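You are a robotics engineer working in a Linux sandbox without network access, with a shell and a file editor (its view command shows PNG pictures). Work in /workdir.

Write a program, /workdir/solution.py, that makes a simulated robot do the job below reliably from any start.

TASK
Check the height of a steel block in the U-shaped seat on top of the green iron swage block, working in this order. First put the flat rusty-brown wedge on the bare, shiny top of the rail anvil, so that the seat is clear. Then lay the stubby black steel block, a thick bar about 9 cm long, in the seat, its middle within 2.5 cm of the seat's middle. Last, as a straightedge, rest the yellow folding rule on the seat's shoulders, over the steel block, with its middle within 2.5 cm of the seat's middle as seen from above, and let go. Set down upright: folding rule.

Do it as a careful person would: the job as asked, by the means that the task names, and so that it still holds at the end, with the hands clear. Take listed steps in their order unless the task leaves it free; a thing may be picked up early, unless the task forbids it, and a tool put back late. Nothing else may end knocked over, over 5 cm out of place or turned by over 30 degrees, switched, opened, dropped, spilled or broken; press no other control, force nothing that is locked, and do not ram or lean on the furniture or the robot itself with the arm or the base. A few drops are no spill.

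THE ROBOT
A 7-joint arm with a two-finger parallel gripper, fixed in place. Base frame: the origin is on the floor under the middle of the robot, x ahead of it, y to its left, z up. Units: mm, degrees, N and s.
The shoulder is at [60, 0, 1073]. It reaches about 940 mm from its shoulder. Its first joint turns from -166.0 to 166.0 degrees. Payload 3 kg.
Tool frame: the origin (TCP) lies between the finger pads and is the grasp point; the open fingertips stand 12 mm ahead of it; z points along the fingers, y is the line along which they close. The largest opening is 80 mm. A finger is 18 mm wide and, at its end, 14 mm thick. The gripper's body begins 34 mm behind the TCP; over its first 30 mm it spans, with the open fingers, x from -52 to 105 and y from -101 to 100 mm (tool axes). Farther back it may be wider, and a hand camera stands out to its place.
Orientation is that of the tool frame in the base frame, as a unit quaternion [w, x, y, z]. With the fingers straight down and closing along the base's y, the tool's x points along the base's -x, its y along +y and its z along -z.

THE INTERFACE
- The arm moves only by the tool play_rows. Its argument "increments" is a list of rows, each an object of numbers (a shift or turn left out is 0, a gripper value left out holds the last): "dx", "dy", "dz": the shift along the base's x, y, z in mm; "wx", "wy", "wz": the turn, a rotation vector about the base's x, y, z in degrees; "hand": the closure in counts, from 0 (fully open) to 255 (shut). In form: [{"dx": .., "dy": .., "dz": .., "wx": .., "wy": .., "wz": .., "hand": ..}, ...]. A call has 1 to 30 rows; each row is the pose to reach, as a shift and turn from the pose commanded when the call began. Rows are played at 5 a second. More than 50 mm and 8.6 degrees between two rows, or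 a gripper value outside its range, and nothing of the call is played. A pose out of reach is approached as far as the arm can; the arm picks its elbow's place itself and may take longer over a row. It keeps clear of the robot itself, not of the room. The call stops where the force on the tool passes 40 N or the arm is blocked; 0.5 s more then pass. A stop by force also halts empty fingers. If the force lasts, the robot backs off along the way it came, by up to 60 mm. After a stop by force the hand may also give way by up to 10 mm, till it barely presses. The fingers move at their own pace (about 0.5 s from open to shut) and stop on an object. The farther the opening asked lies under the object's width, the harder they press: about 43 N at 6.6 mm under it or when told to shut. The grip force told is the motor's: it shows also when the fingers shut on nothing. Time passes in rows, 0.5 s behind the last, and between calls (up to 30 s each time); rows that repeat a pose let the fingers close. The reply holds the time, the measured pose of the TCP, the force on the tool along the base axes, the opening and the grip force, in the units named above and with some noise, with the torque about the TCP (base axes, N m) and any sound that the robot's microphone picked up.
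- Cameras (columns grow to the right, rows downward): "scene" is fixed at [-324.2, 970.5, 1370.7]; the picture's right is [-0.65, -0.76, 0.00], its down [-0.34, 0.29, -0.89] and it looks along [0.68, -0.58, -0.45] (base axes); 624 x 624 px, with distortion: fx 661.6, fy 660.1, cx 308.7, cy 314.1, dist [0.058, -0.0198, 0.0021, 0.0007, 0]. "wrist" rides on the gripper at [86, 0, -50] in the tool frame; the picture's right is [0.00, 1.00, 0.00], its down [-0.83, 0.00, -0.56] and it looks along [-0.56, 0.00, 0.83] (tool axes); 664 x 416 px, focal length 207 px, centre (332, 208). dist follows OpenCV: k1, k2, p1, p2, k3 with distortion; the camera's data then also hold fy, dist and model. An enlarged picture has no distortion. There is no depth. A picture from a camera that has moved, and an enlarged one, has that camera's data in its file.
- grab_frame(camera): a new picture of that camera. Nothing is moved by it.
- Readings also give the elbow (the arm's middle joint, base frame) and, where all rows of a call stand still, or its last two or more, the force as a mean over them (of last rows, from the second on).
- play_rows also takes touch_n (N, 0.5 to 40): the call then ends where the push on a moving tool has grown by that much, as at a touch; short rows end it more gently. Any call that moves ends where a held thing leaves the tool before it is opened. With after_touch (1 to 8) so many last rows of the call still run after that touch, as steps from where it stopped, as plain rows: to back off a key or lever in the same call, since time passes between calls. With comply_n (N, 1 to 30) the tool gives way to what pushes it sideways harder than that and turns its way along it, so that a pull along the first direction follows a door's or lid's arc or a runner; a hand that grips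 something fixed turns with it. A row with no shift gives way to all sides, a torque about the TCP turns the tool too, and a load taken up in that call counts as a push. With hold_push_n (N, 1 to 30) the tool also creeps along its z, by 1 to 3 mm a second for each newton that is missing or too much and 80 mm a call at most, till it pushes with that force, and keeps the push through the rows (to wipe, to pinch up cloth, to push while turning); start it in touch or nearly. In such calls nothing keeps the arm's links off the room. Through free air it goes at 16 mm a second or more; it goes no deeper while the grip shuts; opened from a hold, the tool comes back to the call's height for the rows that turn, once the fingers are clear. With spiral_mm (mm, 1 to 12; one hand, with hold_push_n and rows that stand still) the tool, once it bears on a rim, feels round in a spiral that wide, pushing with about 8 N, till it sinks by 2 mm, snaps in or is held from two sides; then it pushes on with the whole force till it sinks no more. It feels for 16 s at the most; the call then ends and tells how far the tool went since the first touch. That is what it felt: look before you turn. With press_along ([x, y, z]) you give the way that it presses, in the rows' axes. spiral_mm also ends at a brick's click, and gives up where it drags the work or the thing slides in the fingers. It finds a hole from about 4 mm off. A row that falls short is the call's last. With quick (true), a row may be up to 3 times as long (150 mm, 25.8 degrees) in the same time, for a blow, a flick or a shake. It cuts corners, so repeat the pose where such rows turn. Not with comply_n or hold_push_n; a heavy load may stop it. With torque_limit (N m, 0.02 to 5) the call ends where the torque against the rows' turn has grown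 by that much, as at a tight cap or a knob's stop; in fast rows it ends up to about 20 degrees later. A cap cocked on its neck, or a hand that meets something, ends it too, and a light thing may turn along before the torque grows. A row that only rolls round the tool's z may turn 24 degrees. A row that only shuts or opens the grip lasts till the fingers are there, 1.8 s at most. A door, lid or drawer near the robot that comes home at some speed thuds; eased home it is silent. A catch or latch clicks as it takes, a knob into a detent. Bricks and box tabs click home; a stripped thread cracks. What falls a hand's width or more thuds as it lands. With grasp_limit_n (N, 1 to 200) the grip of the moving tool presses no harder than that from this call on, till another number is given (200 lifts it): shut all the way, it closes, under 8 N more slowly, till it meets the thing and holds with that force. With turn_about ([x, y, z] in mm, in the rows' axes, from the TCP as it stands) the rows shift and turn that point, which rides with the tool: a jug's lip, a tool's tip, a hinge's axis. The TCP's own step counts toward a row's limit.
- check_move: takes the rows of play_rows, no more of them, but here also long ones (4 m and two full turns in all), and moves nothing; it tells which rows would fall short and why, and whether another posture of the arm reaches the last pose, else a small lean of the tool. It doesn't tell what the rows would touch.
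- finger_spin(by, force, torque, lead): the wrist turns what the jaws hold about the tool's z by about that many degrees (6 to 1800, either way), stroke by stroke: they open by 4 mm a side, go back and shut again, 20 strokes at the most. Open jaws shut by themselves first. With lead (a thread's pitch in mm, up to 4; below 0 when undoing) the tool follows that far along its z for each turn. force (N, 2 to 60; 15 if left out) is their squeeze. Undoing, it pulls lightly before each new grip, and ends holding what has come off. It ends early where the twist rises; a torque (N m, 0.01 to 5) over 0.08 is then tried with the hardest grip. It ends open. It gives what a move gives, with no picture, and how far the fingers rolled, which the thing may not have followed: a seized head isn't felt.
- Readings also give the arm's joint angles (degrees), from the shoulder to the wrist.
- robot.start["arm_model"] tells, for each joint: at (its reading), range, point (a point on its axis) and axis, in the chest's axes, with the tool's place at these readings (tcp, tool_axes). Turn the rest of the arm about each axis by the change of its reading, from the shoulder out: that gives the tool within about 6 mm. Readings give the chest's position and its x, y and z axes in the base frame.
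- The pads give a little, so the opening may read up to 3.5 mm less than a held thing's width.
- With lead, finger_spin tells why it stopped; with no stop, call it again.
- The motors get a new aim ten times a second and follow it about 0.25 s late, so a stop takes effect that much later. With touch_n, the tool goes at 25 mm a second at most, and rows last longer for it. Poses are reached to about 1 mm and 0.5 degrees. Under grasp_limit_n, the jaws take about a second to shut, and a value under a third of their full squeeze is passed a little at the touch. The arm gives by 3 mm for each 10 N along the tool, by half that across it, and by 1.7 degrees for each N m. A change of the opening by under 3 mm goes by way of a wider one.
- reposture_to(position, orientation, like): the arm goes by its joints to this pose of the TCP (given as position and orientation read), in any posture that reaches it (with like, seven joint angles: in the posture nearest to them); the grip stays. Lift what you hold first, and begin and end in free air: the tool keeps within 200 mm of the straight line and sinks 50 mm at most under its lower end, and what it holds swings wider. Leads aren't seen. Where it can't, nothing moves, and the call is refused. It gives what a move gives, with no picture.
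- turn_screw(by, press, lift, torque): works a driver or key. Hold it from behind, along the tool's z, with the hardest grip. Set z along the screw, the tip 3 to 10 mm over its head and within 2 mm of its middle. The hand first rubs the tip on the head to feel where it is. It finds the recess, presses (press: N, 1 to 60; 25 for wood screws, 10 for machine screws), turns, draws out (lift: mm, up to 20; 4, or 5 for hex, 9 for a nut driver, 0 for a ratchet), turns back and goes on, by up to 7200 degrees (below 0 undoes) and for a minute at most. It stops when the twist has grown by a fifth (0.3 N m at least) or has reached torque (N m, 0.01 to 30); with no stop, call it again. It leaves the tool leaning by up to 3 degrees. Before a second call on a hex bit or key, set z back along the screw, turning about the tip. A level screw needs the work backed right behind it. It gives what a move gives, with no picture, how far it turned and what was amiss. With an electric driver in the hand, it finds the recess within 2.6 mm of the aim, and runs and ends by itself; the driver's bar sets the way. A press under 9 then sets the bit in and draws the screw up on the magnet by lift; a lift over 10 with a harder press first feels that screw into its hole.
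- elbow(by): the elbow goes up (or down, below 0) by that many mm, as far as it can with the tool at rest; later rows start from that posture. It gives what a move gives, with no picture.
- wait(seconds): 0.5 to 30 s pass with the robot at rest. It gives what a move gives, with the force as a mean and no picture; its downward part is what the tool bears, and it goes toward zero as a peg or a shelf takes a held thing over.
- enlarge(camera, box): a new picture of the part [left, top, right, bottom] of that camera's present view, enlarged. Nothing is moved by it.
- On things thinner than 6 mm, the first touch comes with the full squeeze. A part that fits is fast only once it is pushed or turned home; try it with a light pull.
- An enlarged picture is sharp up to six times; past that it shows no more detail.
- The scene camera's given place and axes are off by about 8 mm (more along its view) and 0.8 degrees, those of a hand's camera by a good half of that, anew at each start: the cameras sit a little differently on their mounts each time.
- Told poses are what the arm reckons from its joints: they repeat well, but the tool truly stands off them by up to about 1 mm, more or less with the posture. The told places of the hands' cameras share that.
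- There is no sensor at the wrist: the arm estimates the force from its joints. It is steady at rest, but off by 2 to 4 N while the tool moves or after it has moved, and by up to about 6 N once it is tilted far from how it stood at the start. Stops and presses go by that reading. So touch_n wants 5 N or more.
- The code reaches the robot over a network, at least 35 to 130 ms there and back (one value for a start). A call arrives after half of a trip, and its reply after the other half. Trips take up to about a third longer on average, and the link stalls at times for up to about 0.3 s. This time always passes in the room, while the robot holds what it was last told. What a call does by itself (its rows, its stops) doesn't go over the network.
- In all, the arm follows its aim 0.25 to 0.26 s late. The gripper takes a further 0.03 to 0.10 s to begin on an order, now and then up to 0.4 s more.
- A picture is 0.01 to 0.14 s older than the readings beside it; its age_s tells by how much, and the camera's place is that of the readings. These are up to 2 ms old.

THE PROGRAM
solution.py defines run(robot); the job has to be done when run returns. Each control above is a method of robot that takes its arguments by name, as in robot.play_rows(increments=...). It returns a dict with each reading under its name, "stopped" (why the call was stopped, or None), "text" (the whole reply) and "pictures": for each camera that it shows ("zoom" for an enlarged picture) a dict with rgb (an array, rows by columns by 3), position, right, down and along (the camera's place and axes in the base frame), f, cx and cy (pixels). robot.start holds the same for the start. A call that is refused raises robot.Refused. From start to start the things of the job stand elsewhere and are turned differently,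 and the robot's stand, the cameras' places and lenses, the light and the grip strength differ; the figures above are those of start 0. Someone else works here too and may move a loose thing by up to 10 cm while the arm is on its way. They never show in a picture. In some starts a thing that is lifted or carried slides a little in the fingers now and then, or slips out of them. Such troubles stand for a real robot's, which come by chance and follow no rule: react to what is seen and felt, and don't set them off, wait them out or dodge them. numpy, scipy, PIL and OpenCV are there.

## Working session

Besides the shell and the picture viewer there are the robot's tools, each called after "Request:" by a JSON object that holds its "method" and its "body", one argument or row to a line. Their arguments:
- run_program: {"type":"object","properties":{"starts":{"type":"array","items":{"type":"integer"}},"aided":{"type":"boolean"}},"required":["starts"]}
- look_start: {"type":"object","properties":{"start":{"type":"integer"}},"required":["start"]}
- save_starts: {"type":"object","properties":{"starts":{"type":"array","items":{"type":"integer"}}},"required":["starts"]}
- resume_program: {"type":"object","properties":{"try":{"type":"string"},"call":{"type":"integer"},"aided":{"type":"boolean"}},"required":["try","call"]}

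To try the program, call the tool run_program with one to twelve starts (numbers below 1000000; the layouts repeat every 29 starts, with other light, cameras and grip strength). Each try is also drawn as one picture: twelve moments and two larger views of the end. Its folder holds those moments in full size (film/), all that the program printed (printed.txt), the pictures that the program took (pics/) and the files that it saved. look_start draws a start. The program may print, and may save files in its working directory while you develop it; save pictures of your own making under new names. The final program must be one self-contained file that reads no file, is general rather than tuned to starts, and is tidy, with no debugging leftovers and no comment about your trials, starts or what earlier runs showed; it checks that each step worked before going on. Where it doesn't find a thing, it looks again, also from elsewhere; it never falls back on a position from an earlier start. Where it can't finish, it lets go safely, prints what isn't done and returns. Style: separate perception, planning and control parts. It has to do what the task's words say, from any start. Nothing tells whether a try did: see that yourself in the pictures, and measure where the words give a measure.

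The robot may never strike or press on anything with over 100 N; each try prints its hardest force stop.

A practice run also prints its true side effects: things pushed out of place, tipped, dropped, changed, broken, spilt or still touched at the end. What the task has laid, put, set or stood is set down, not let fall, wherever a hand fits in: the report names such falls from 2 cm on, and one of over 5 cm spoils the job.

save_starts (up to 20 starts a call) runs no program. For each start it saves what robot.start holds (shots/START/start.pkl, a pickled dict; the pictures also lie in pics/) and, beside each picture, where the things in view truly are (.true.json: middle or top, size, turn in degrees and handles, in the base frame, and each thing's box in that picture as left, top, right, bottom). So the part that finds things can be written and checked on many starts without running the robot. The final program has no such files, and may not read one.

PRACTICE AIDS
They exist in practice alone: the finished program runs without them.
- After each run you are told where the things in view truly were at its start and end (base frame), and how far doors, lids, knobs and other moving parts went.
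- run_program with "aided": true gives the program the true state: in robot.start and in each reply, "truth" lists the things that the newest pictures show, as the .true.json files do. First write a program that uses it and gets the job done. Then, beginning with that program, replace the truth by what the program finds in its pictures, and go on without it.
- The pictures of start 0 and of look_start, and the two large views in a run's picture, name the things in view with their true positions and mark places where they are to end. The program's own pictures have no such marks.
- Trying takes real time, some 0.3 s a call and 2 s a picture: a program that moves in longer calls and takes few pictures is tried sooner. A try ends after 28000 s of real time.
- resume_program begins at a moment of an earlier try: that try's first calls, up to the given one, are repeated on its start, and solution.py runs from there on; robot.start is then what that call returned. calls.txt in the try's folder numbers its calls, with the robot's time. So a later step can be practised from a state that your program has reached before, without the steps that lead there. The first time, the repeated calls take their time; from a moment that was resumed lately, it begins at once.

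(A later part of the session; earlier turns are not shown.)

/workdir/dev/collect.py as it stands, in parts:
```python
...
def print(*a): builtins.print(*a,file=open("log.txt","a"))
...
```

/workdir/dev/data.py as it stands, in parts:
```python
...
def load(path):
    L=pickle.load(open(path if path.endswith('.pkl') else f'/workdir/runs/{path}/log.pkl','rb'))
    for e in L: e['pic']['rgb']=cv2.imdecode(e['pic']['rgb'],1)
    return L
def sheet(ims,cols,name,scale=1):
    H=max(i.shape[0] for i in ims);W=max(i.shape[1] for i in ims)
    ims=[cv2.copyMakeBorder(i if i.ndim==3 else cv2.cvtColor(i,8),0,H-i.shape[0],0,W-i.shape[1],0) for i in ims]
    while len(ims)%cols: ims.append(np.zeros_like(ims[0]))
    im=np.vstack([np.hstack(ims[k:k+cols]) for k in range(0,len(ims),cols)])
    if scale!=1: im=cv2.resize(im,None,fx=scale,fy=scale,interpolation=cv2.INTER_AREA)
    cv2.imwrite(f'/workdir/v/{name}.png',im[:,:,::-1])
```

```bash
cd /workdir && ls -la . dev runs v | head -120 && cat dev/p0_head.py dev/p2_kin.py
```

```text
.:
total 40
drwxr-xr-x  9 agent agent 4096 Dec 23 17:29 .
drwxr-xr-x 22 root  root  4096 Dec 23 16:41 ..
drwxr-xr-x  2 agent agent 4096 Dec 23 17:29 __pycache__
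drwxr-xr-x  2 agent agent 4096 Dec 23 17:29 dev
drwxr-xr-x  2 agent agent 4096 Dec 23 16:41 pics
drwxr-xr-x 32 agent agent 4096 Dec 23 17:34 runs
drwxr-xr-x 22 agent agent 4096 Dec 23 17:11 shots
-rw-r--r--  1 agent agent  906 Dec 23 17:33 solution.py
drwxr-xr-x  3 agent agent 4096 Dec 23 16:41 start0
drwxr-xr-x  2 agent agent 4096 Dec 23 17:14 v

dev:
total 68
drwxr-xr-x 2 agent agent 4096 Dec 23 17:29 .
drwxr-xr-x 9 agent agent 4096 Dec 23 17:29 ..
-rw-r--r-- 1 agent agent 9062 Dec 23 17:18 aided.py
-rw-r--r-- 1 agent agent 2611 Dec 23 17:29 armdev.py
-rw-r--r-- 1 agent agent 9236 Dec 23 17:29 collect.py
-rw-r--r-- 1 agent agent  711 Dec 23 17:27 data.py
-rw-r--r-- 1 agent agent 1659 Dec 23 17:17 kin.py
-rw-r--r-- 1 agent agent 2613 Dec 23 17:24 p0_head.py
-rw-r--r-- 1 agent agent 4795 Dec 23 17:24 p2_kin.py
-rw-r--r-- 1 agent agent  284 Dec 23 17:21 short.py
-rw-r--r-- 1 agent agent  906 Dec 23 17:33 t1.py
-rw-r--r-- 1 agent agent  522 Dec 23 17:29 t2.py

runs:
total 128
drwxr-xr-x 32 agent agent 4096 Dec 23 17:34 .
drwxr-xr-x  9 agent agent 4096 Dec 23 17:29 ..
drwxr-xr-x  4 agent agent 4096 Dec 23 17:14 002_start1
drwxr-xr-x  4 agent agent 4096 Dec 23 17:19 003_start3
drwxr-xr-x  4 agent agent 4096 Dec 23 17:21 004_start0
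drwxr-xr-x  4 agent agent 4096 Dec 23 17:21 004_start1
drwxr-xr-x  4 agent agent 4096 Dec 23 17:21 004_start11
drwxr-xr-x  4 agent agent 4096 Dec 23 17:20 004_start14
drwxr-xr-x  4 agent agent 4096 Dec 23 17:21 004_start15
drwxr-xr-x  4 agent agent 4096 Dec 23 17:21 004_start16
drwxr-xr-x  4 agent agent 4096 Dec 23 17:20 004_start2
drwxr-xr-x  4 agent agent 4096 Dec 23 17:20 004_start4
drwxr-xr-x  4 agent agent 4096 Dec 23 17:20 004_start5
drwxr-xr-x  4 agent agent 4096 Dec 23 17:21 004_start9
drwxr-xr-x  4 agent agent 4096 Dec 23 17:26 005_start14
drwxr-xr-x  4 agent agent 4096 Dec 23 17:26 005_start4
drwxr-xr-x  4 agent agent 4096 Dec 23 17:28 006_start4
drwxr-xr-x  4 agent agent 4096 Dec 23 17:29 007_start4
drwxr-xr-x  4 agent agent 4096 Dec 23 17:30 008_start29
drwxr-xr-x  4 agent agent 4096 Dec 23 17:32 008_start31
drwxr-xr-x  4 agent agent 4096 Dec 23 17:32 008_start32
drwxr-xr-x  4 agent agent 4096 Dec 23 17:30 008_start34
drwxr-xr-x  4 agent agent 4096 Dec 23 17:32 008_start35
drwxr-xr-x  4 agent agent 4096 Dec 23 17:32 008_start38
drwxr-xr-x  4 agent agent 4096 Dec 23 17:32 008_start40
drwxr-xr-x  4 agent agent 4096 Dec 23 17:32 008_start41
drwxr-xr-x  4 agent agent 4096 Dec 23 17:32 008_start44
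drwxr-xr-x  4 agent agent 4096 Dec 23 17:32 008_start46
drwxr-xr-x  4 agent agent 4096 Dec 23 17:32 008_start47
drwxr-xr-x  4 agent agent 4096 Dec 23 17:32 008_start48
drwxr-xr-x  4 agent agent 4096 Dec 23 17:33 009_start46
drwxr-xr-x  4 agent agent 4096 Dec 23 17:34 010_start46

v:
total 18904
drwxr-xr-x 2 agent agent    4096 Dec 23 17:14 .
drwxr-xr-x 9 agent agent    4096 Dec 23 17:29 ..
-rw-r--r-- 1 agent agent 2468760 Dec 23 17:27 a.png
-rw-r--r-- 1 agent agent  531545 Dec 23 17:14 b.png
-rw-r--r-- 1 agent agent 3382060 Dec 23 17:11 sc0.png
-rw-r--r-- 1 agent agent 3380300 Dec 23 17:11 sc1.png
-rw-r--r-- 1 agent agent 3351529 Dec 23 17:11 sc2.png
-rw-r--r-- 1 agent agent 1216012 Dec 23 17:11 sc3.png
-rw-r--r-- 1 agent agent 5006918 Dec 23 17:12 wr.png
"""Check the height of a steel bar in the seat of a swage block.

The wedge goes from the seat onto the rail anvil, the bar into the seat and the folding rule
upright across the seat's shoulders. Units are mm, degrees and N, in the robot's base frame.
"""
from dataclasses import dataclass
from itertools import combinations, product

import cv2
import numpy as np
from scipy import ndimage
from scipy.optimize import least_squares, minimize
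from scipy.spatial.transform import Rotation

# ------------------------------------------------------------------------------------------
# Geometry
# ------------------------------------------------------------------------------------------

X, Y, UP = np.eye(3)


def unit(vector):
    return vector / np.linalg.norm(vector, axis=-1, keepdims=True)


def heading(degrees):
    return np.array([np.cos(np.radians(degrees)), np.sin(np.radians(degrees)), 0.0])


def bearing(vector):
    return np.degrees(np.arctan2(vector[..., 1], vector[..., 0]))


def turn(rotation_vector):
    return Rotation.from_rotvec(rotation_vector, degrees=True).as_matrix()


def level_axes(along):
    """Axes with x along the level part of a direction and z up."""
    x = unit(along * [1, 1, 0])
    return np.column_stack([x, np.cross(UP, x), UP])


def downward_axes(along):
    """Tool axes with x along the level part of a direction and the fingers straight down."""
    return level_axes(along) * [1, -1, -1]


@dataclass
class Pose:
    position: np.ndarray
    axes: np.ndarray

    def __matmul__(self, other):
        return Pose(self.to_outer(other.position), self.axes @ other.axes)

    def inverse(self):
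        return Pose(-self.position @ self.axes, self.axes.T)

    def to_outer(self, points):
        return self.position + np.asarray(points, float) @ self.axes.T

    def to_inner(self, points):
        return (points - self.position) @ self.axes

    def shifted(self, shift):
        return Pose(self.position + shift, self.axes)

    def step_to(self, other):
        """The shift and the rotation vector that lead to another pose."""
        rotation = Rotation.from_matrix(other.axes @ self.axes.T).as_rotvec(degrees=True)
        return np.r_[other.position - self.position, rotation]

    def stepped(self, step):
        return Pose(self.position + step[:3], turn(step[3:]) @ self.axes)


@dataclass
class Box:
    pose: Pose
    size: np.ndarray

    def distance(self, points):
        outside = np.abs(self.pose.to_inner(points)) - np.asarray(self.size) / 2
        return np.linalg.norm(np.maximum(outside, 0), axis=-1) + np.minimum(outside.max(-1), 0)


# ------------------------------------------------------------------------------------------
# Planning
# ------------------------------------------------------------------------------------------

class Kinematics:
    """The arm as a chain of joints, wrapped in balls. All methods work on many postures."""

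    # Along the forearm back from the wrist, to its side, and radius.
    FOREARM = [(330, 0, 60), (270, 0, 60), (220, 0, 58), (180, 45, 48), (140, 75, 36),
               (100, 85, 34), (55, 88, 38), (0, 82, 52), (0, 30, 55), (0, -10, 52)]
    # In the tool's axes, and radius: wrist, gripper body and camera.
    HAND = ([(0, 0, -back, 50) for back in (235, 200, 165, 135)]
            + [(0, side, -68, 34) for side in (-70, -35, 0, 35, 70)] + [(84, 0, -60, 26)])
    LEAST_BEND = 38

    def __init__(self, start):
        model = start["arm_model"]
        chest = Pose(np.array(start["chest position"]), np.array(start["chest axes"]).T)
        self.rest = np.array(model["at"])
        self.limits = np.array(model["range"])
        self.points = chest.to_outer(model["point"])
        self.axes = unit(np.array(model["axis"]) @ chest.axes.T)
        tool_axes = Rotation.from_matrix(np.array(model["tool_axes"]).T).as_matrix()
        self.tool = chest @ Pose(np.array(model["tcp"]), tool_axes)
        self.shoulder = self.points[1]

    def chain(self, joints):
        """Each joint's point and axis, and the tool's position and axes."""
        rotation = np.tile(np.eye(3), (len(joints), 1, 1))
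        shift = np.zeros((len(joints), 3))
        points, axes = [], []
        for point, axis, angle in zip(self.points, self.axes, (joints - self.rest).T):
            points.append(rotation @ point + shift)
            axes.append(rotation @ axis)
            rotation = rotation @ turn(angle[:, None] * axis)
            shift = points[-1] - rotation @ point
        return (np.stack(points, 1), np.stack(axes, 1),
                rotation @ self.tool.position + shift, rotation @ self.tool.axes)

    def solve(self, joints, positions, tool_axes, steps=20, keep_swivel=False):
        """Postures near the given ones that reach the poses, and whether they do."""
        joints = np.array(joints, float)
        for _ in range(steps):
            points, axes, tcp, tool = self.chain(joints)
            twist = Rotation.from_matrix(tool_axes @ tool.transpose(0, 2, 1)).as_rotvec()
            error = np.hstack([(positions - tcp) / 300, twist])
            jacobian = np.concatenate([np.cross(axes, tcp[:, None] - points) / 300, axes], 2)
            if keep_swivel:
                jacobian[:, 2] = 0
            normal = jacobian.transpose(0, 2, 1) @ jacobian + 1e-3 * np.eye(6)
            change = (jacobian @ np.linalg.solve(normal, error[..., None]))[..., 0]
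            change /= np.maximum(1, np.abs(change).max(1, keepdims=True) / 0.4)
            joints += np.degrees(change)
            joints[:, 3] = np.maximum(joints[:, 3], self.LEAST_BEND)
        return joints, np.abs(error).max(1) < 0.004

    def reach(self, poses, swivels):
        """For each pose one posture for each swivel of the upper arm, and whether it is valid."""
        positions = np.repeat([pose.position for pose in poses], len(swivels), 0)
        tool_axes = np.repeat([pose.axes for pose in poses], len(swivels), 0)
        swivel = np.tile(swivels, len(poses))
        azimuth = bearing(positions - self.shoulder)
        guess = np.tile([0.0, 30, 0, 80, 0, 70, 0], (len(swivel), 1))
        guess[:, 0] = azimuth - 0.6 * swivel
        guess[:, 2] = swivel
        guess[:, 6] = azimuth - bearing(-tool_axes[:, :, 0])
        joints, reached = self.solve(guess, positions, tool_axes, keep_swivel=True)
        middle = self.limits[6].mean()
        joints[:, 6] = (joints[:, 6] - middle + 180) % 360 - 180 + middle
        return joints, reached & (self.spare_angle(joints) > 6)

    def spare_angle(self, joints):
        return np.minimum(joints - self.limits[:, 0], self.limits[:, 1] - joints).min(1)

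    def clearance(self, joints, obstacles):
        """The least distance of arm and hand, without the fingers, from the obstacles."""
        points, axes, tcp, tool = self.chain(joints)
        balls = [(points[:, 3] + side * axes[:, 3], 62) for side in (-45, 0, 45)]
        balls += [(points[:, 5] - back * axes[:, 4] + side * axes[:, 5], radius)
                  for back, side, radius in self.FOREARM]
        balls += [(tcp + tool @ np.array(ball[:3], float), ball[3]) for ball in self.HAND]
        centres = np.stack([centre for centre, _ in balls], 1)
        radii = np.array([radius for _, radius in balls])
        gaps = [(obstacle.distance(centres) - radii).min(1) for obstacle in obstacles]
        return np.min(gaps + [np.full(len(joints), 1000.0)], 0)
```

```bash
cd /workdir && cat dev/collect.py dev/data.py
```

```text
import pickle, builtins
def print(*a): builtins.print(*a,file=open("log.txt","a"))
SW=np.arange(-60,61,15.)
def counts(w): return int(round(255*(1-w/80)))
class Arm:
    def __init__(s,r):
        s.r=r; s.kin=Kinematics(r.start); s.take(r.start); s.boxes=[]; s.safe=1150
    def take(s,o):
        s.o=o; q=o['orientation']; s.pose=Pose(np.array(o['position']),Rotation.from_quat([*q[1:],q[0]]).as_matrix()); s.q=np.array(o['joint angles'])
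    def go(s,pose,step=40,hand=None,tag='',**k):
        d=s.pose.step_to(pose)
        n=max(1,int(np.ceil(max(np.linalg.norm(d[:3])/step,np.linalg.norm(d[3:])/8))))
        parts=int(np.ceil(n/28))
        for j in range(parts):
            m=int(np.ceil(n/parts))
            rows=[dict(zip(('dx','dy','dz','wx','wy','wz'),map(float,d*(i+1)/m/parts))) for i in range(m)]
            if hand is not None:
                for r in rows: r['hand']=hand
            o=s.r.play_rows(increments=rows+rows[-1:]*2,**k); s.take(o)
            if o['stopped']: break
        s.say(tag)
    def say(s,tag):
        o=s.o
        print(tag,o['time_s'],o['position'],o['stopped'],'F',o['force'],'M',o['moment'],'w',o['grip_width'],o['grip_force'],'q',s.q.round().astype(int),'cl',s.kin.clearance(s.q[None],s.boxes).round(), o['text'].split('chest axes')[1].split('\n')[1:])
    def grip(s,hand,**k):
        s.take(s.r.play_rows(increments=[{'hand':hand}]*3,**k)); s.say('grip')
    def repost(s,pose,q):
        x=Rotation.from_matrix(pose.axes).as_quat()
        s.take(s.r.reposture_to(position=[float(v) for v in pose.position],orientation=[float(v) for v in (x[3],*x[:3])],like=[float(v) for v in q])); s.say('repost'+str(q.round()))
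    def best(s,poses,extra):
        q,ok=s.kin.reach(poses,SW); cl=s.kin.clearance(q,s.boxes)
        cost=np.abs(q[:,2])/60+np.maximum(0,60-cl)/15+np.maximum(0,52-q[:,3])/10+np.abs(q-s.q).max(1)/300+np.where(ok&(cl>3),0,np.inf)+np.repeat(extra,len(SW))
        k=cost.argmin(); return k//len(SW),q[k],cost[k]
    def gate(s,pose,q):
        inward=unit((s.kin.shoulder-pose.position)*[1,1,0])
        if pose.position[2]>=s.safe: return pose,q
        for pull in (0,25,50,75,100,150):
            hi=np.r_[pose.position[:2],s.safe]+inward*pull; qq=q[None]
            for f in np.linspace(0,1,8)[1:]: qq,ok=s.kin.solve(qq,pose.position+(hi-pose.position)*f,pose.axes,steps=6)
            if ok[0] and qq[0,3]>50: break
        return Pose(hi,pose.axes),qq[0]
    def up(s):
        if s.pose.position[2]<s.safe-5: s.go(s.gate(s.pose,s.q)[0],tag='up',step=30)
    def travel(s,pose,q):
        s.up(); g,qq=s.gate(pose,q); s.repost(g,qq)
def run(robot):
    a=Arm(robot); kin=a.kin; T={}; LOG=[]; rng=np.random.default_rng(int(robot.start['position'][0]*10))
    W=robot.start['pictures']['wrist']
    mount=a.pose.inverse()@Pose(W['position'],np.column_stack([W['right'],W['down'],W['along']]))
    def upd(o):
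        t=o['truth']; t=t['things'] if isinstance(t,dict) else t
        T.update({x['name']:x for x in t})
    def rec(tag,o,cam):
        upd(o); P=dict(next(iter(o['pictures'].values()))) if cam is None else dict(o['pictures'][cam])
        P['rgb']=cv2.imencode('.png',P['rgb'])[1]
        LOG.append(dict(tag=tag,pic=P,tool=(a.pose.position,a.pose.axes),truth=dict(T),width=a.o['grip_width']))
    def zoom(tag,cam,P,target,k):
        h,w=P['rgb'].shape[:2]; d=target-P['position']; z=d@P['along']
        u=np.clip(P['cx']+P['f']*(d@P['right'])/z,w/k/2,w-w/k/2); v=np.clip(P['cy']+P['f']*(d@P['down'])/z,h/k/2,h-h/k/2)
        rec(tag+':zoom',robot.enlarge(camera=cam,box=[int(u-w/k/2),int(v-h/k/2),int(u+w/k/2),int(v+h/k/2)]),'zoom')
    def snap(tag,target=None,k=3):
        o=robot.grab_frame(camera='wrist'); rec(tag+':raw',o,'wrist')
        if target is not None: zoom(tag,'wrist',o['pictures']['wrist'],target,k)
    def look(name,tag):
        snap(name+':'+tag)
        if tag in('lift','pre'): zoom(name+':'+tag+':scene','scene',robot.start['pictures']['scene'],a.pose.position,4)
        t=T[name]; print('   LOOK',name,t['centre'],t['yaw'],t['tilt'],t['foot_top_z'],'in tool',a.pose.to_inner(np.array(t['centre'])).round())
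        return np.array(t['centre']),heading(t['yaw'])
    def inspect(tag,target,dist,spread,n,k):
        target=target+rng.normal(0,6,3)
        poses=[];extra=[]
        for yaw,lean in product(range(0,360,20),(0,12,24,34)):
            R=downward_axes(heading(yaw))@turn(Y*lean)
            for back in (0,10,20):
                if lean+back<18 or lean+back>45: continue
                eye=target+dist*(UP*np.cos(np.radians(back))+heading(yaw)*np.sin(np.radians(back)))
                poses.append(Pose(eye-R@mount.position,R)); extra.append(back/8+abs(34-lean-back)/25)
        i,q,c=a.best(poses,extra); P=poses[i]; print('VIEW',tag,extra[i],c)
        a.travel(P,q); F=level_axes(P.axes[:,0])
        for off in [(0,0),(0,1),(.8,0),(0,-1),(-.8,0)][:n] if n!=3 else [(0,0),(0,1),(0,-1)]:
            a.go(P.shifted(F[:,:2]@off*spread),tag='view'); snap(tag,target,k)
    rec('start:scene',robot.start,'scene'); rec('start:raw',robot.start,'wrist')
    seat=np.array(T['swage groove']['top']); face=np.array(T['anvil face']['top']); ax=heading(T['swage groove']['yaw']); ac=np.cross(UP,ax)
    S=Pose(seat,level_axes(ax))
    a.boxes=[Box(S@Pose(np.array(c,float),np.eye(3)),np.array(s)) for c,s in (([-5,0,-55],[100,54,170]),([-21,0,-125],[268,54,36]),([75,0,-205],[500,90,130]))]
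    azs=[-45,5,55] if bearing(a.pose.position)<5 else [55,5,-45]
    for az in azs:
        P=Pose(kin.shoulder*[1,1,0]+heading(az)*430+UP*1250,downward_axes(-heading(az))@turn(Y*8))
        i,q,c=a.best([P],[0]); a.repost(P,q); a.go(P,tag='sweep'); snap('sweep',P.position+heading(az)*200-UP*550,1.7)
    class Slip(Exception): pass
    def held(name,stage):
        if a.o['grip_width']>5 and a.o['grip_force']>5: return
        z=a.pose.position.round(); a.grip(0); a.up(); snap('x'); upd(robot.grab_frame(camera='scene')); t=T[name]
        print('SLIPPED',name,stage,z,'in seat frame',S.to_inner(z).round(),'lands',S.to_inner(np.array(t['centre'])).round(),t['centre'],t['yaw']-bearing(ax),t['tilt'],t['foot_top_z'],t['size'])
        if t['centre'][2]>650: inspect(name+':slipped',np.array(t['centre']),230 if t['centre'][2]>900 else 400,70,5,3)
        raise Slip()
    def pick(name,offs,dz,leans,rolls,opening,after=None):
        for attempt in range(4):
            c,d=look(name,'far')
            cands=[]
            for sg,(off,oc),le,ro in product((1,-1),offs,leans,rolls):
                R=turn(sg*d*ro)@downward_axes(sg*d)@turn(Y*le)
                cands.append((Pose(c-sg*d*off+UP*(dz+9*abs(np.sin(np.radians(le)))+20*abs(np.sin(np.radians(ro)))),R),oc+abs(le)/15+abs(ro)/6,(sg,off,le,ro)))
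            i,q,cost=a.best([x[0] for x in cands],[x[1] for x in cands]); pose,_,g=cands[i]; print('CHOOSE',name,g,q.round(),cost)
            a.travel(pose,q)
            a.go(pose.shifted(UP*60),hand=counts(opening),tag='pre')
            c2,d2=look(name,'hover')
            if np.linalg.norm(c2-c)>3: print('MOVED'); continue
            a.go(pose,step=6,tag='at',touch_n=7)
            if after: after(pose)
            a.grip(255); look(name,'grip'); h=a.pose.position[2]-c[2]
            a.go(a.pose.shifted(UP*60),step=8,tag='lift'); look(name,'lift')
            held(name,'lift')
            return g,h
    def place(name,c,dirs,g,dz,opening):
        cands=[Pose(c+d*(shift-g[1])+UP*dz,downward_axes(d)@turn(Y*g[2])) for d,shift in dirs]
        i,q,cost=a.best(cands,[0]*len(cands)); pose=cands[i]
        a.up(); look(name,'up'); held(name,'up')
        a.travel(pose,q); look(name,'over'); held(name,'over')
        a.go(pose.shifted(UP*50),tag='pre',step=25); look(name,'pre'); held(name,'pre')
        a.go(pose.shifted(-UP*8),step=2.5,touch_n=7,tag='touch'); print('   dz',a.pose.position[2]-pose.position[2]); look(name,'touch'); held(name,'touch')
        a.grip(counts(opening))
        a.go(a.pose.shifted(UP*70),step=15,tag='leave'); look(name,'left')
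    def deeper(pose):
        a.grip(counts(22)); a.go(pose.shifted(-UP*5),step=1.5,touch_n=6,tag='deeper')
    inspect('block',seat+UP*30,230,70,5,3)
    try:
        g,dz=pick('rusty wedge',[(0,0)],7,[0],[0],30,deeper)
        place('rusty wedge',face+UP*4,[(ax,0),(-ax,0)],g,dz,32)
    except Slip: pass
    inspect('wedge_done',face,330,60,3,4)
    inspect('seat',seat+UP*30,230,70,5,3)
    inspect('bar',np.array(T['stubby steel bar']['centre']),400,90,3,3)
    try:
        g,dz=pick('stubby steel bar',[(28,0)],2,[-15,-8,0,8,15],[-10,0,10],50)
        place('stubby steel bar',seat+UP*13,[(ac,-12),(-ac,-12)],g,dz,40)
    except Slip: pass
    inspect('bar_done',seat+UP*20,230,70,3,3)
    inspect('rule',np.array(T['folding rule']['centre']),400,90,3,2.5)
    try:
        g,dz=pick('folding rule',[(0,0),(25,.6),(-25,.6),(50,1.5),(-50,1.5)],5,[-8,0,8,16,24],[-8,-4,0,4,8],45)
        place('folding rule',seat+UP*47,[(ax,0),(-ax,0)],g,dz,40)
    except Slip: pass
    inspect('rule_done',seat+UP*50,230,70,3,1.7)
    pickle.dump(LOG,open('log.pkl','wb'))
    P=Pose(kin.shoulder*[1,1,0]+heading(bearing(seat)-60)*480+UP*1300,downward_axes(-heading(bearing(seat)-90))@turn(Y*-25))
    i,q,c=a.best([P],[0]); a.repost(P,q)
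import pickle,cv2,numpy as np
def load(path):
    L=pickle.load(open(path if path.endswith('.pkl') else f'/workdir/runs/{path}/log.pkl','rb'))
    for e in L: e['pic']['rgb']=cv2.imdecode(e['pic']['rgb'],1)
    return L
def sheet(ims,cols,name,scale=1):
    H=max(i.shape[0] for i in ims);W=max(i.shape[1] for i in ims)
    ims=[cv2.copyMakeBorder(i if i.ndim==3 else cv2.cvtColor(i,8),0,H-i.shape[0],0,W-i.shape[1],0) for i in ims]
    while len(ims)%cols: ims.append(np.zeros_like(ims[0]))
    im=np.vstack([np.hstack(ims[k:k+cols]) for k in range(0,len(ims),cols)])
    if scale!=1: im=cv2.resize(im,None,fx=scale,fy=scale,interpolation=cv2.INTER_AREA)
    cv2.imwrite(f'/workdir/v/{name}.png',im[:,:,::-1])
```

View /workdir/start0/pics/000_scene.png

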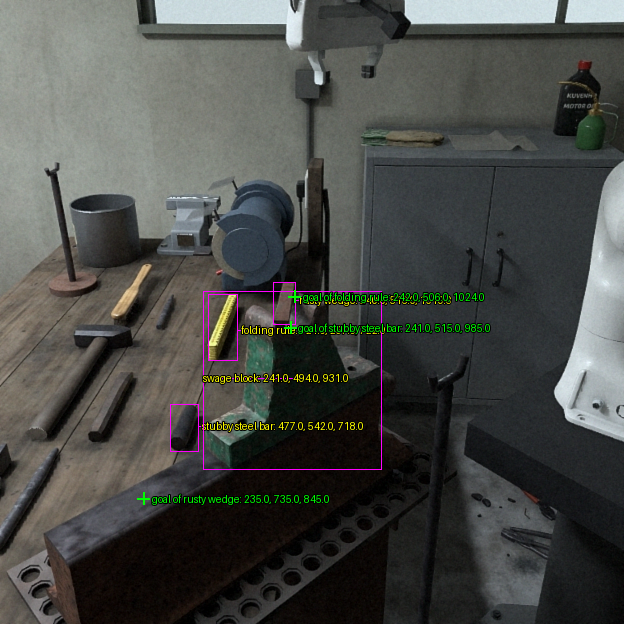

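```bash
cd /workdir && cat > /tmp/a.py <<'E'
import sys; sys.path.insert(0,'dev')
from data import *
L=load('008_start32')
print([e['tag'] for e in L])
for k,v in L[-1]['truth'].items(): print(k,{a:v[a] for a in v if a in('centre','top','size','yaw','tilt')})
ims=[e['pic']['rgb'] for e in L if e['tag'] in('sweep:raw','sweep:zoom')]
sheet(ims,2,'a')
ims=[e['pic']['rgb'] for e in L if e['tag'] in('block:zoom',)]+[e['pic']['rgb'] for e in L if e['tag'] in('block:raw',)][:1]
sheet(ims,2,'b')
E
python3 /tmp/a.py
```

```text
['start:scene', 'start:raw', 'sweep:raw', 'sweep:zoom', 'sweep:raw', 'sweep:zoom', 'sweep:raw', 'sweep:zoom', 'block:raw', 'block:zoom', 'block:raw', 'block:zoom', 'block:raw', 'block:zoom', 'block:raw', 'block:zoom', 'block:raw', 'block:zoom', 'rusty wedge:far:raw', 'rusty wedge:hover:raw', 'rusty wedge:grip:raw', 'rusty wedge:lift:raw', 'rusty wedge:lift:scene:zoom', 'rusty wedge:up:raw', 'rusty wedge:over:raw', 'rusty wedge:pre:raw', 'rusty wedge:pre:scene:zoom', 'rusty wedge:touch:raw', 'rusty wedge:left:raw', 'wedge_done:raw', 'wedge_done:zoom', 'wedge_done:raw', 'wedge_done:zoom', 'wedge_done:raw', 'wedge_done:zoom', 'seat:raw', 'seat:zoom', 'seat:raw', 'seat:zoom', 'seat:raw', 'seat:zoom', 'seat:raw', 'seat:zoom', 'seat:raw', 'seat:zoom', 'bar:raw', 'bar:zoom', 'bar:raw', 'bar:zoom', 'bar:raw', 'bar:zoom', 'stubby steel bar:far:raw', 'stubby steel bar:hover:raw', 'stubby steel bar:far:raw', 'stubby steel bar:hover:raw', 'stubby steel bar:grip:raw', 'stubby steel bar:lift:raw', 'stubby steel bar:lift:scene:zoom', 'stubby steel bar:up:raw', 'stubby steel bar:over:raw', 'stubby steel bar:pre:raw', 'stubby steel bar:pre:scene:zoom', 'stubby steel bar:touch:raw', 'stubby steel bar:left:raw', 'bar_done:raw', 'bar_done:zoom', 'bar_done:raw', 'bar_done:zoom',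 'bar_done:raw', 'bar_done:zoom', 'rule:raw', 'rule:zoom', 'rule:raw', 'rule:zoom', 'rule:raw', 'rule:zoom', 'folding rule:far:raw', 'folding rule:hover:raw', 'folding rule:grip:raw', 'folding rule:lift:raw', 'folding rule:lift:scene:zoom', 'folding rule:up:raw', 'folding rule:over:raw', 'folding rule:pre:raw', 'folding rule:pre:scene:zoom', 'folding rule:touch:raw', 'folding rule:left:raw', 'rule_done:raw', 'rule_done:zoom', 'rule_done:raw', 'rule_done:zoom', 'rule_done:raw', 'rule_done:zoom']
rusty wedge {'centre': [629.0, -342.0, 849.0], 'size': [101.0, 18.0, 8.0], 'yaw': -178.0, 'tilt': 0}
anvil face {'top': [629.0, -341.0, 845.0], 'size': [170.0, 56.0], 'yaw': 2.0}
stubby steel bar {'centre': [410.0, -360.0, 997.0], 'size': [92.0, 26.0, 26.0], 'yaw': 92.0, 'tilt': 0}
swage groove {'top': [409.0, -347.0, 985.0], 'size': [36.0, 52.0], 'yaw': 2.0}
folding rule {'centre': [409.0, -347.0, 1032.0], 'size': [235.0, 17.0, 34.0], 'yaw': -178.0, 'tilt': 2}
swage block {'centre': [388.0, -347.0, 930.0], 'size': [268.0, 53.0, 171.0], 'yaw': 2.0, 'tilt': 0}
chain link {'centre': [461.0, -442.0, 724.0]}
round hot punch {'centre': [681.0, -596.0, 713.0], 'size': [200.0, 16.0, 16.0], 'yaw': 46.0, 'tilt': 0}
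wide-jaw tong half {'centre': [780.0, -582.0, 718.0], 'size': [320.0, 38.0, 35.0], 'yaw': 45.0, 'tilt': 2}
hand fuller {'centre': [491.0, -725.0, 716.0], 'size': [190.0, 25.0, 23.0], 'yaw': 48.0, 'tilt': 0}
grinding wheel {'centre': [-14.0, -990.0, 840.0]}
unhardened centre punch {'centre': [236.0, -986.0, 712.0], 'size': [160.0, 14.0, 14.0], 'yaw': 49.0, 'tilt': 0}
grinder switch {'centre': [44.0, -1048.0, 732.0]}
wire brush {'centre': [262.0, -1082.0, 725.0], 'size': [266.0, 30.0, 40.0], 'yaw': 47.0, 'tilt': 0}
forging hammer {'centre': [504.0, -836.0, 722.0], 'size': [330.0, 110.0, 40.0], 'yaw': 45.0, 'tilt': 1}
```

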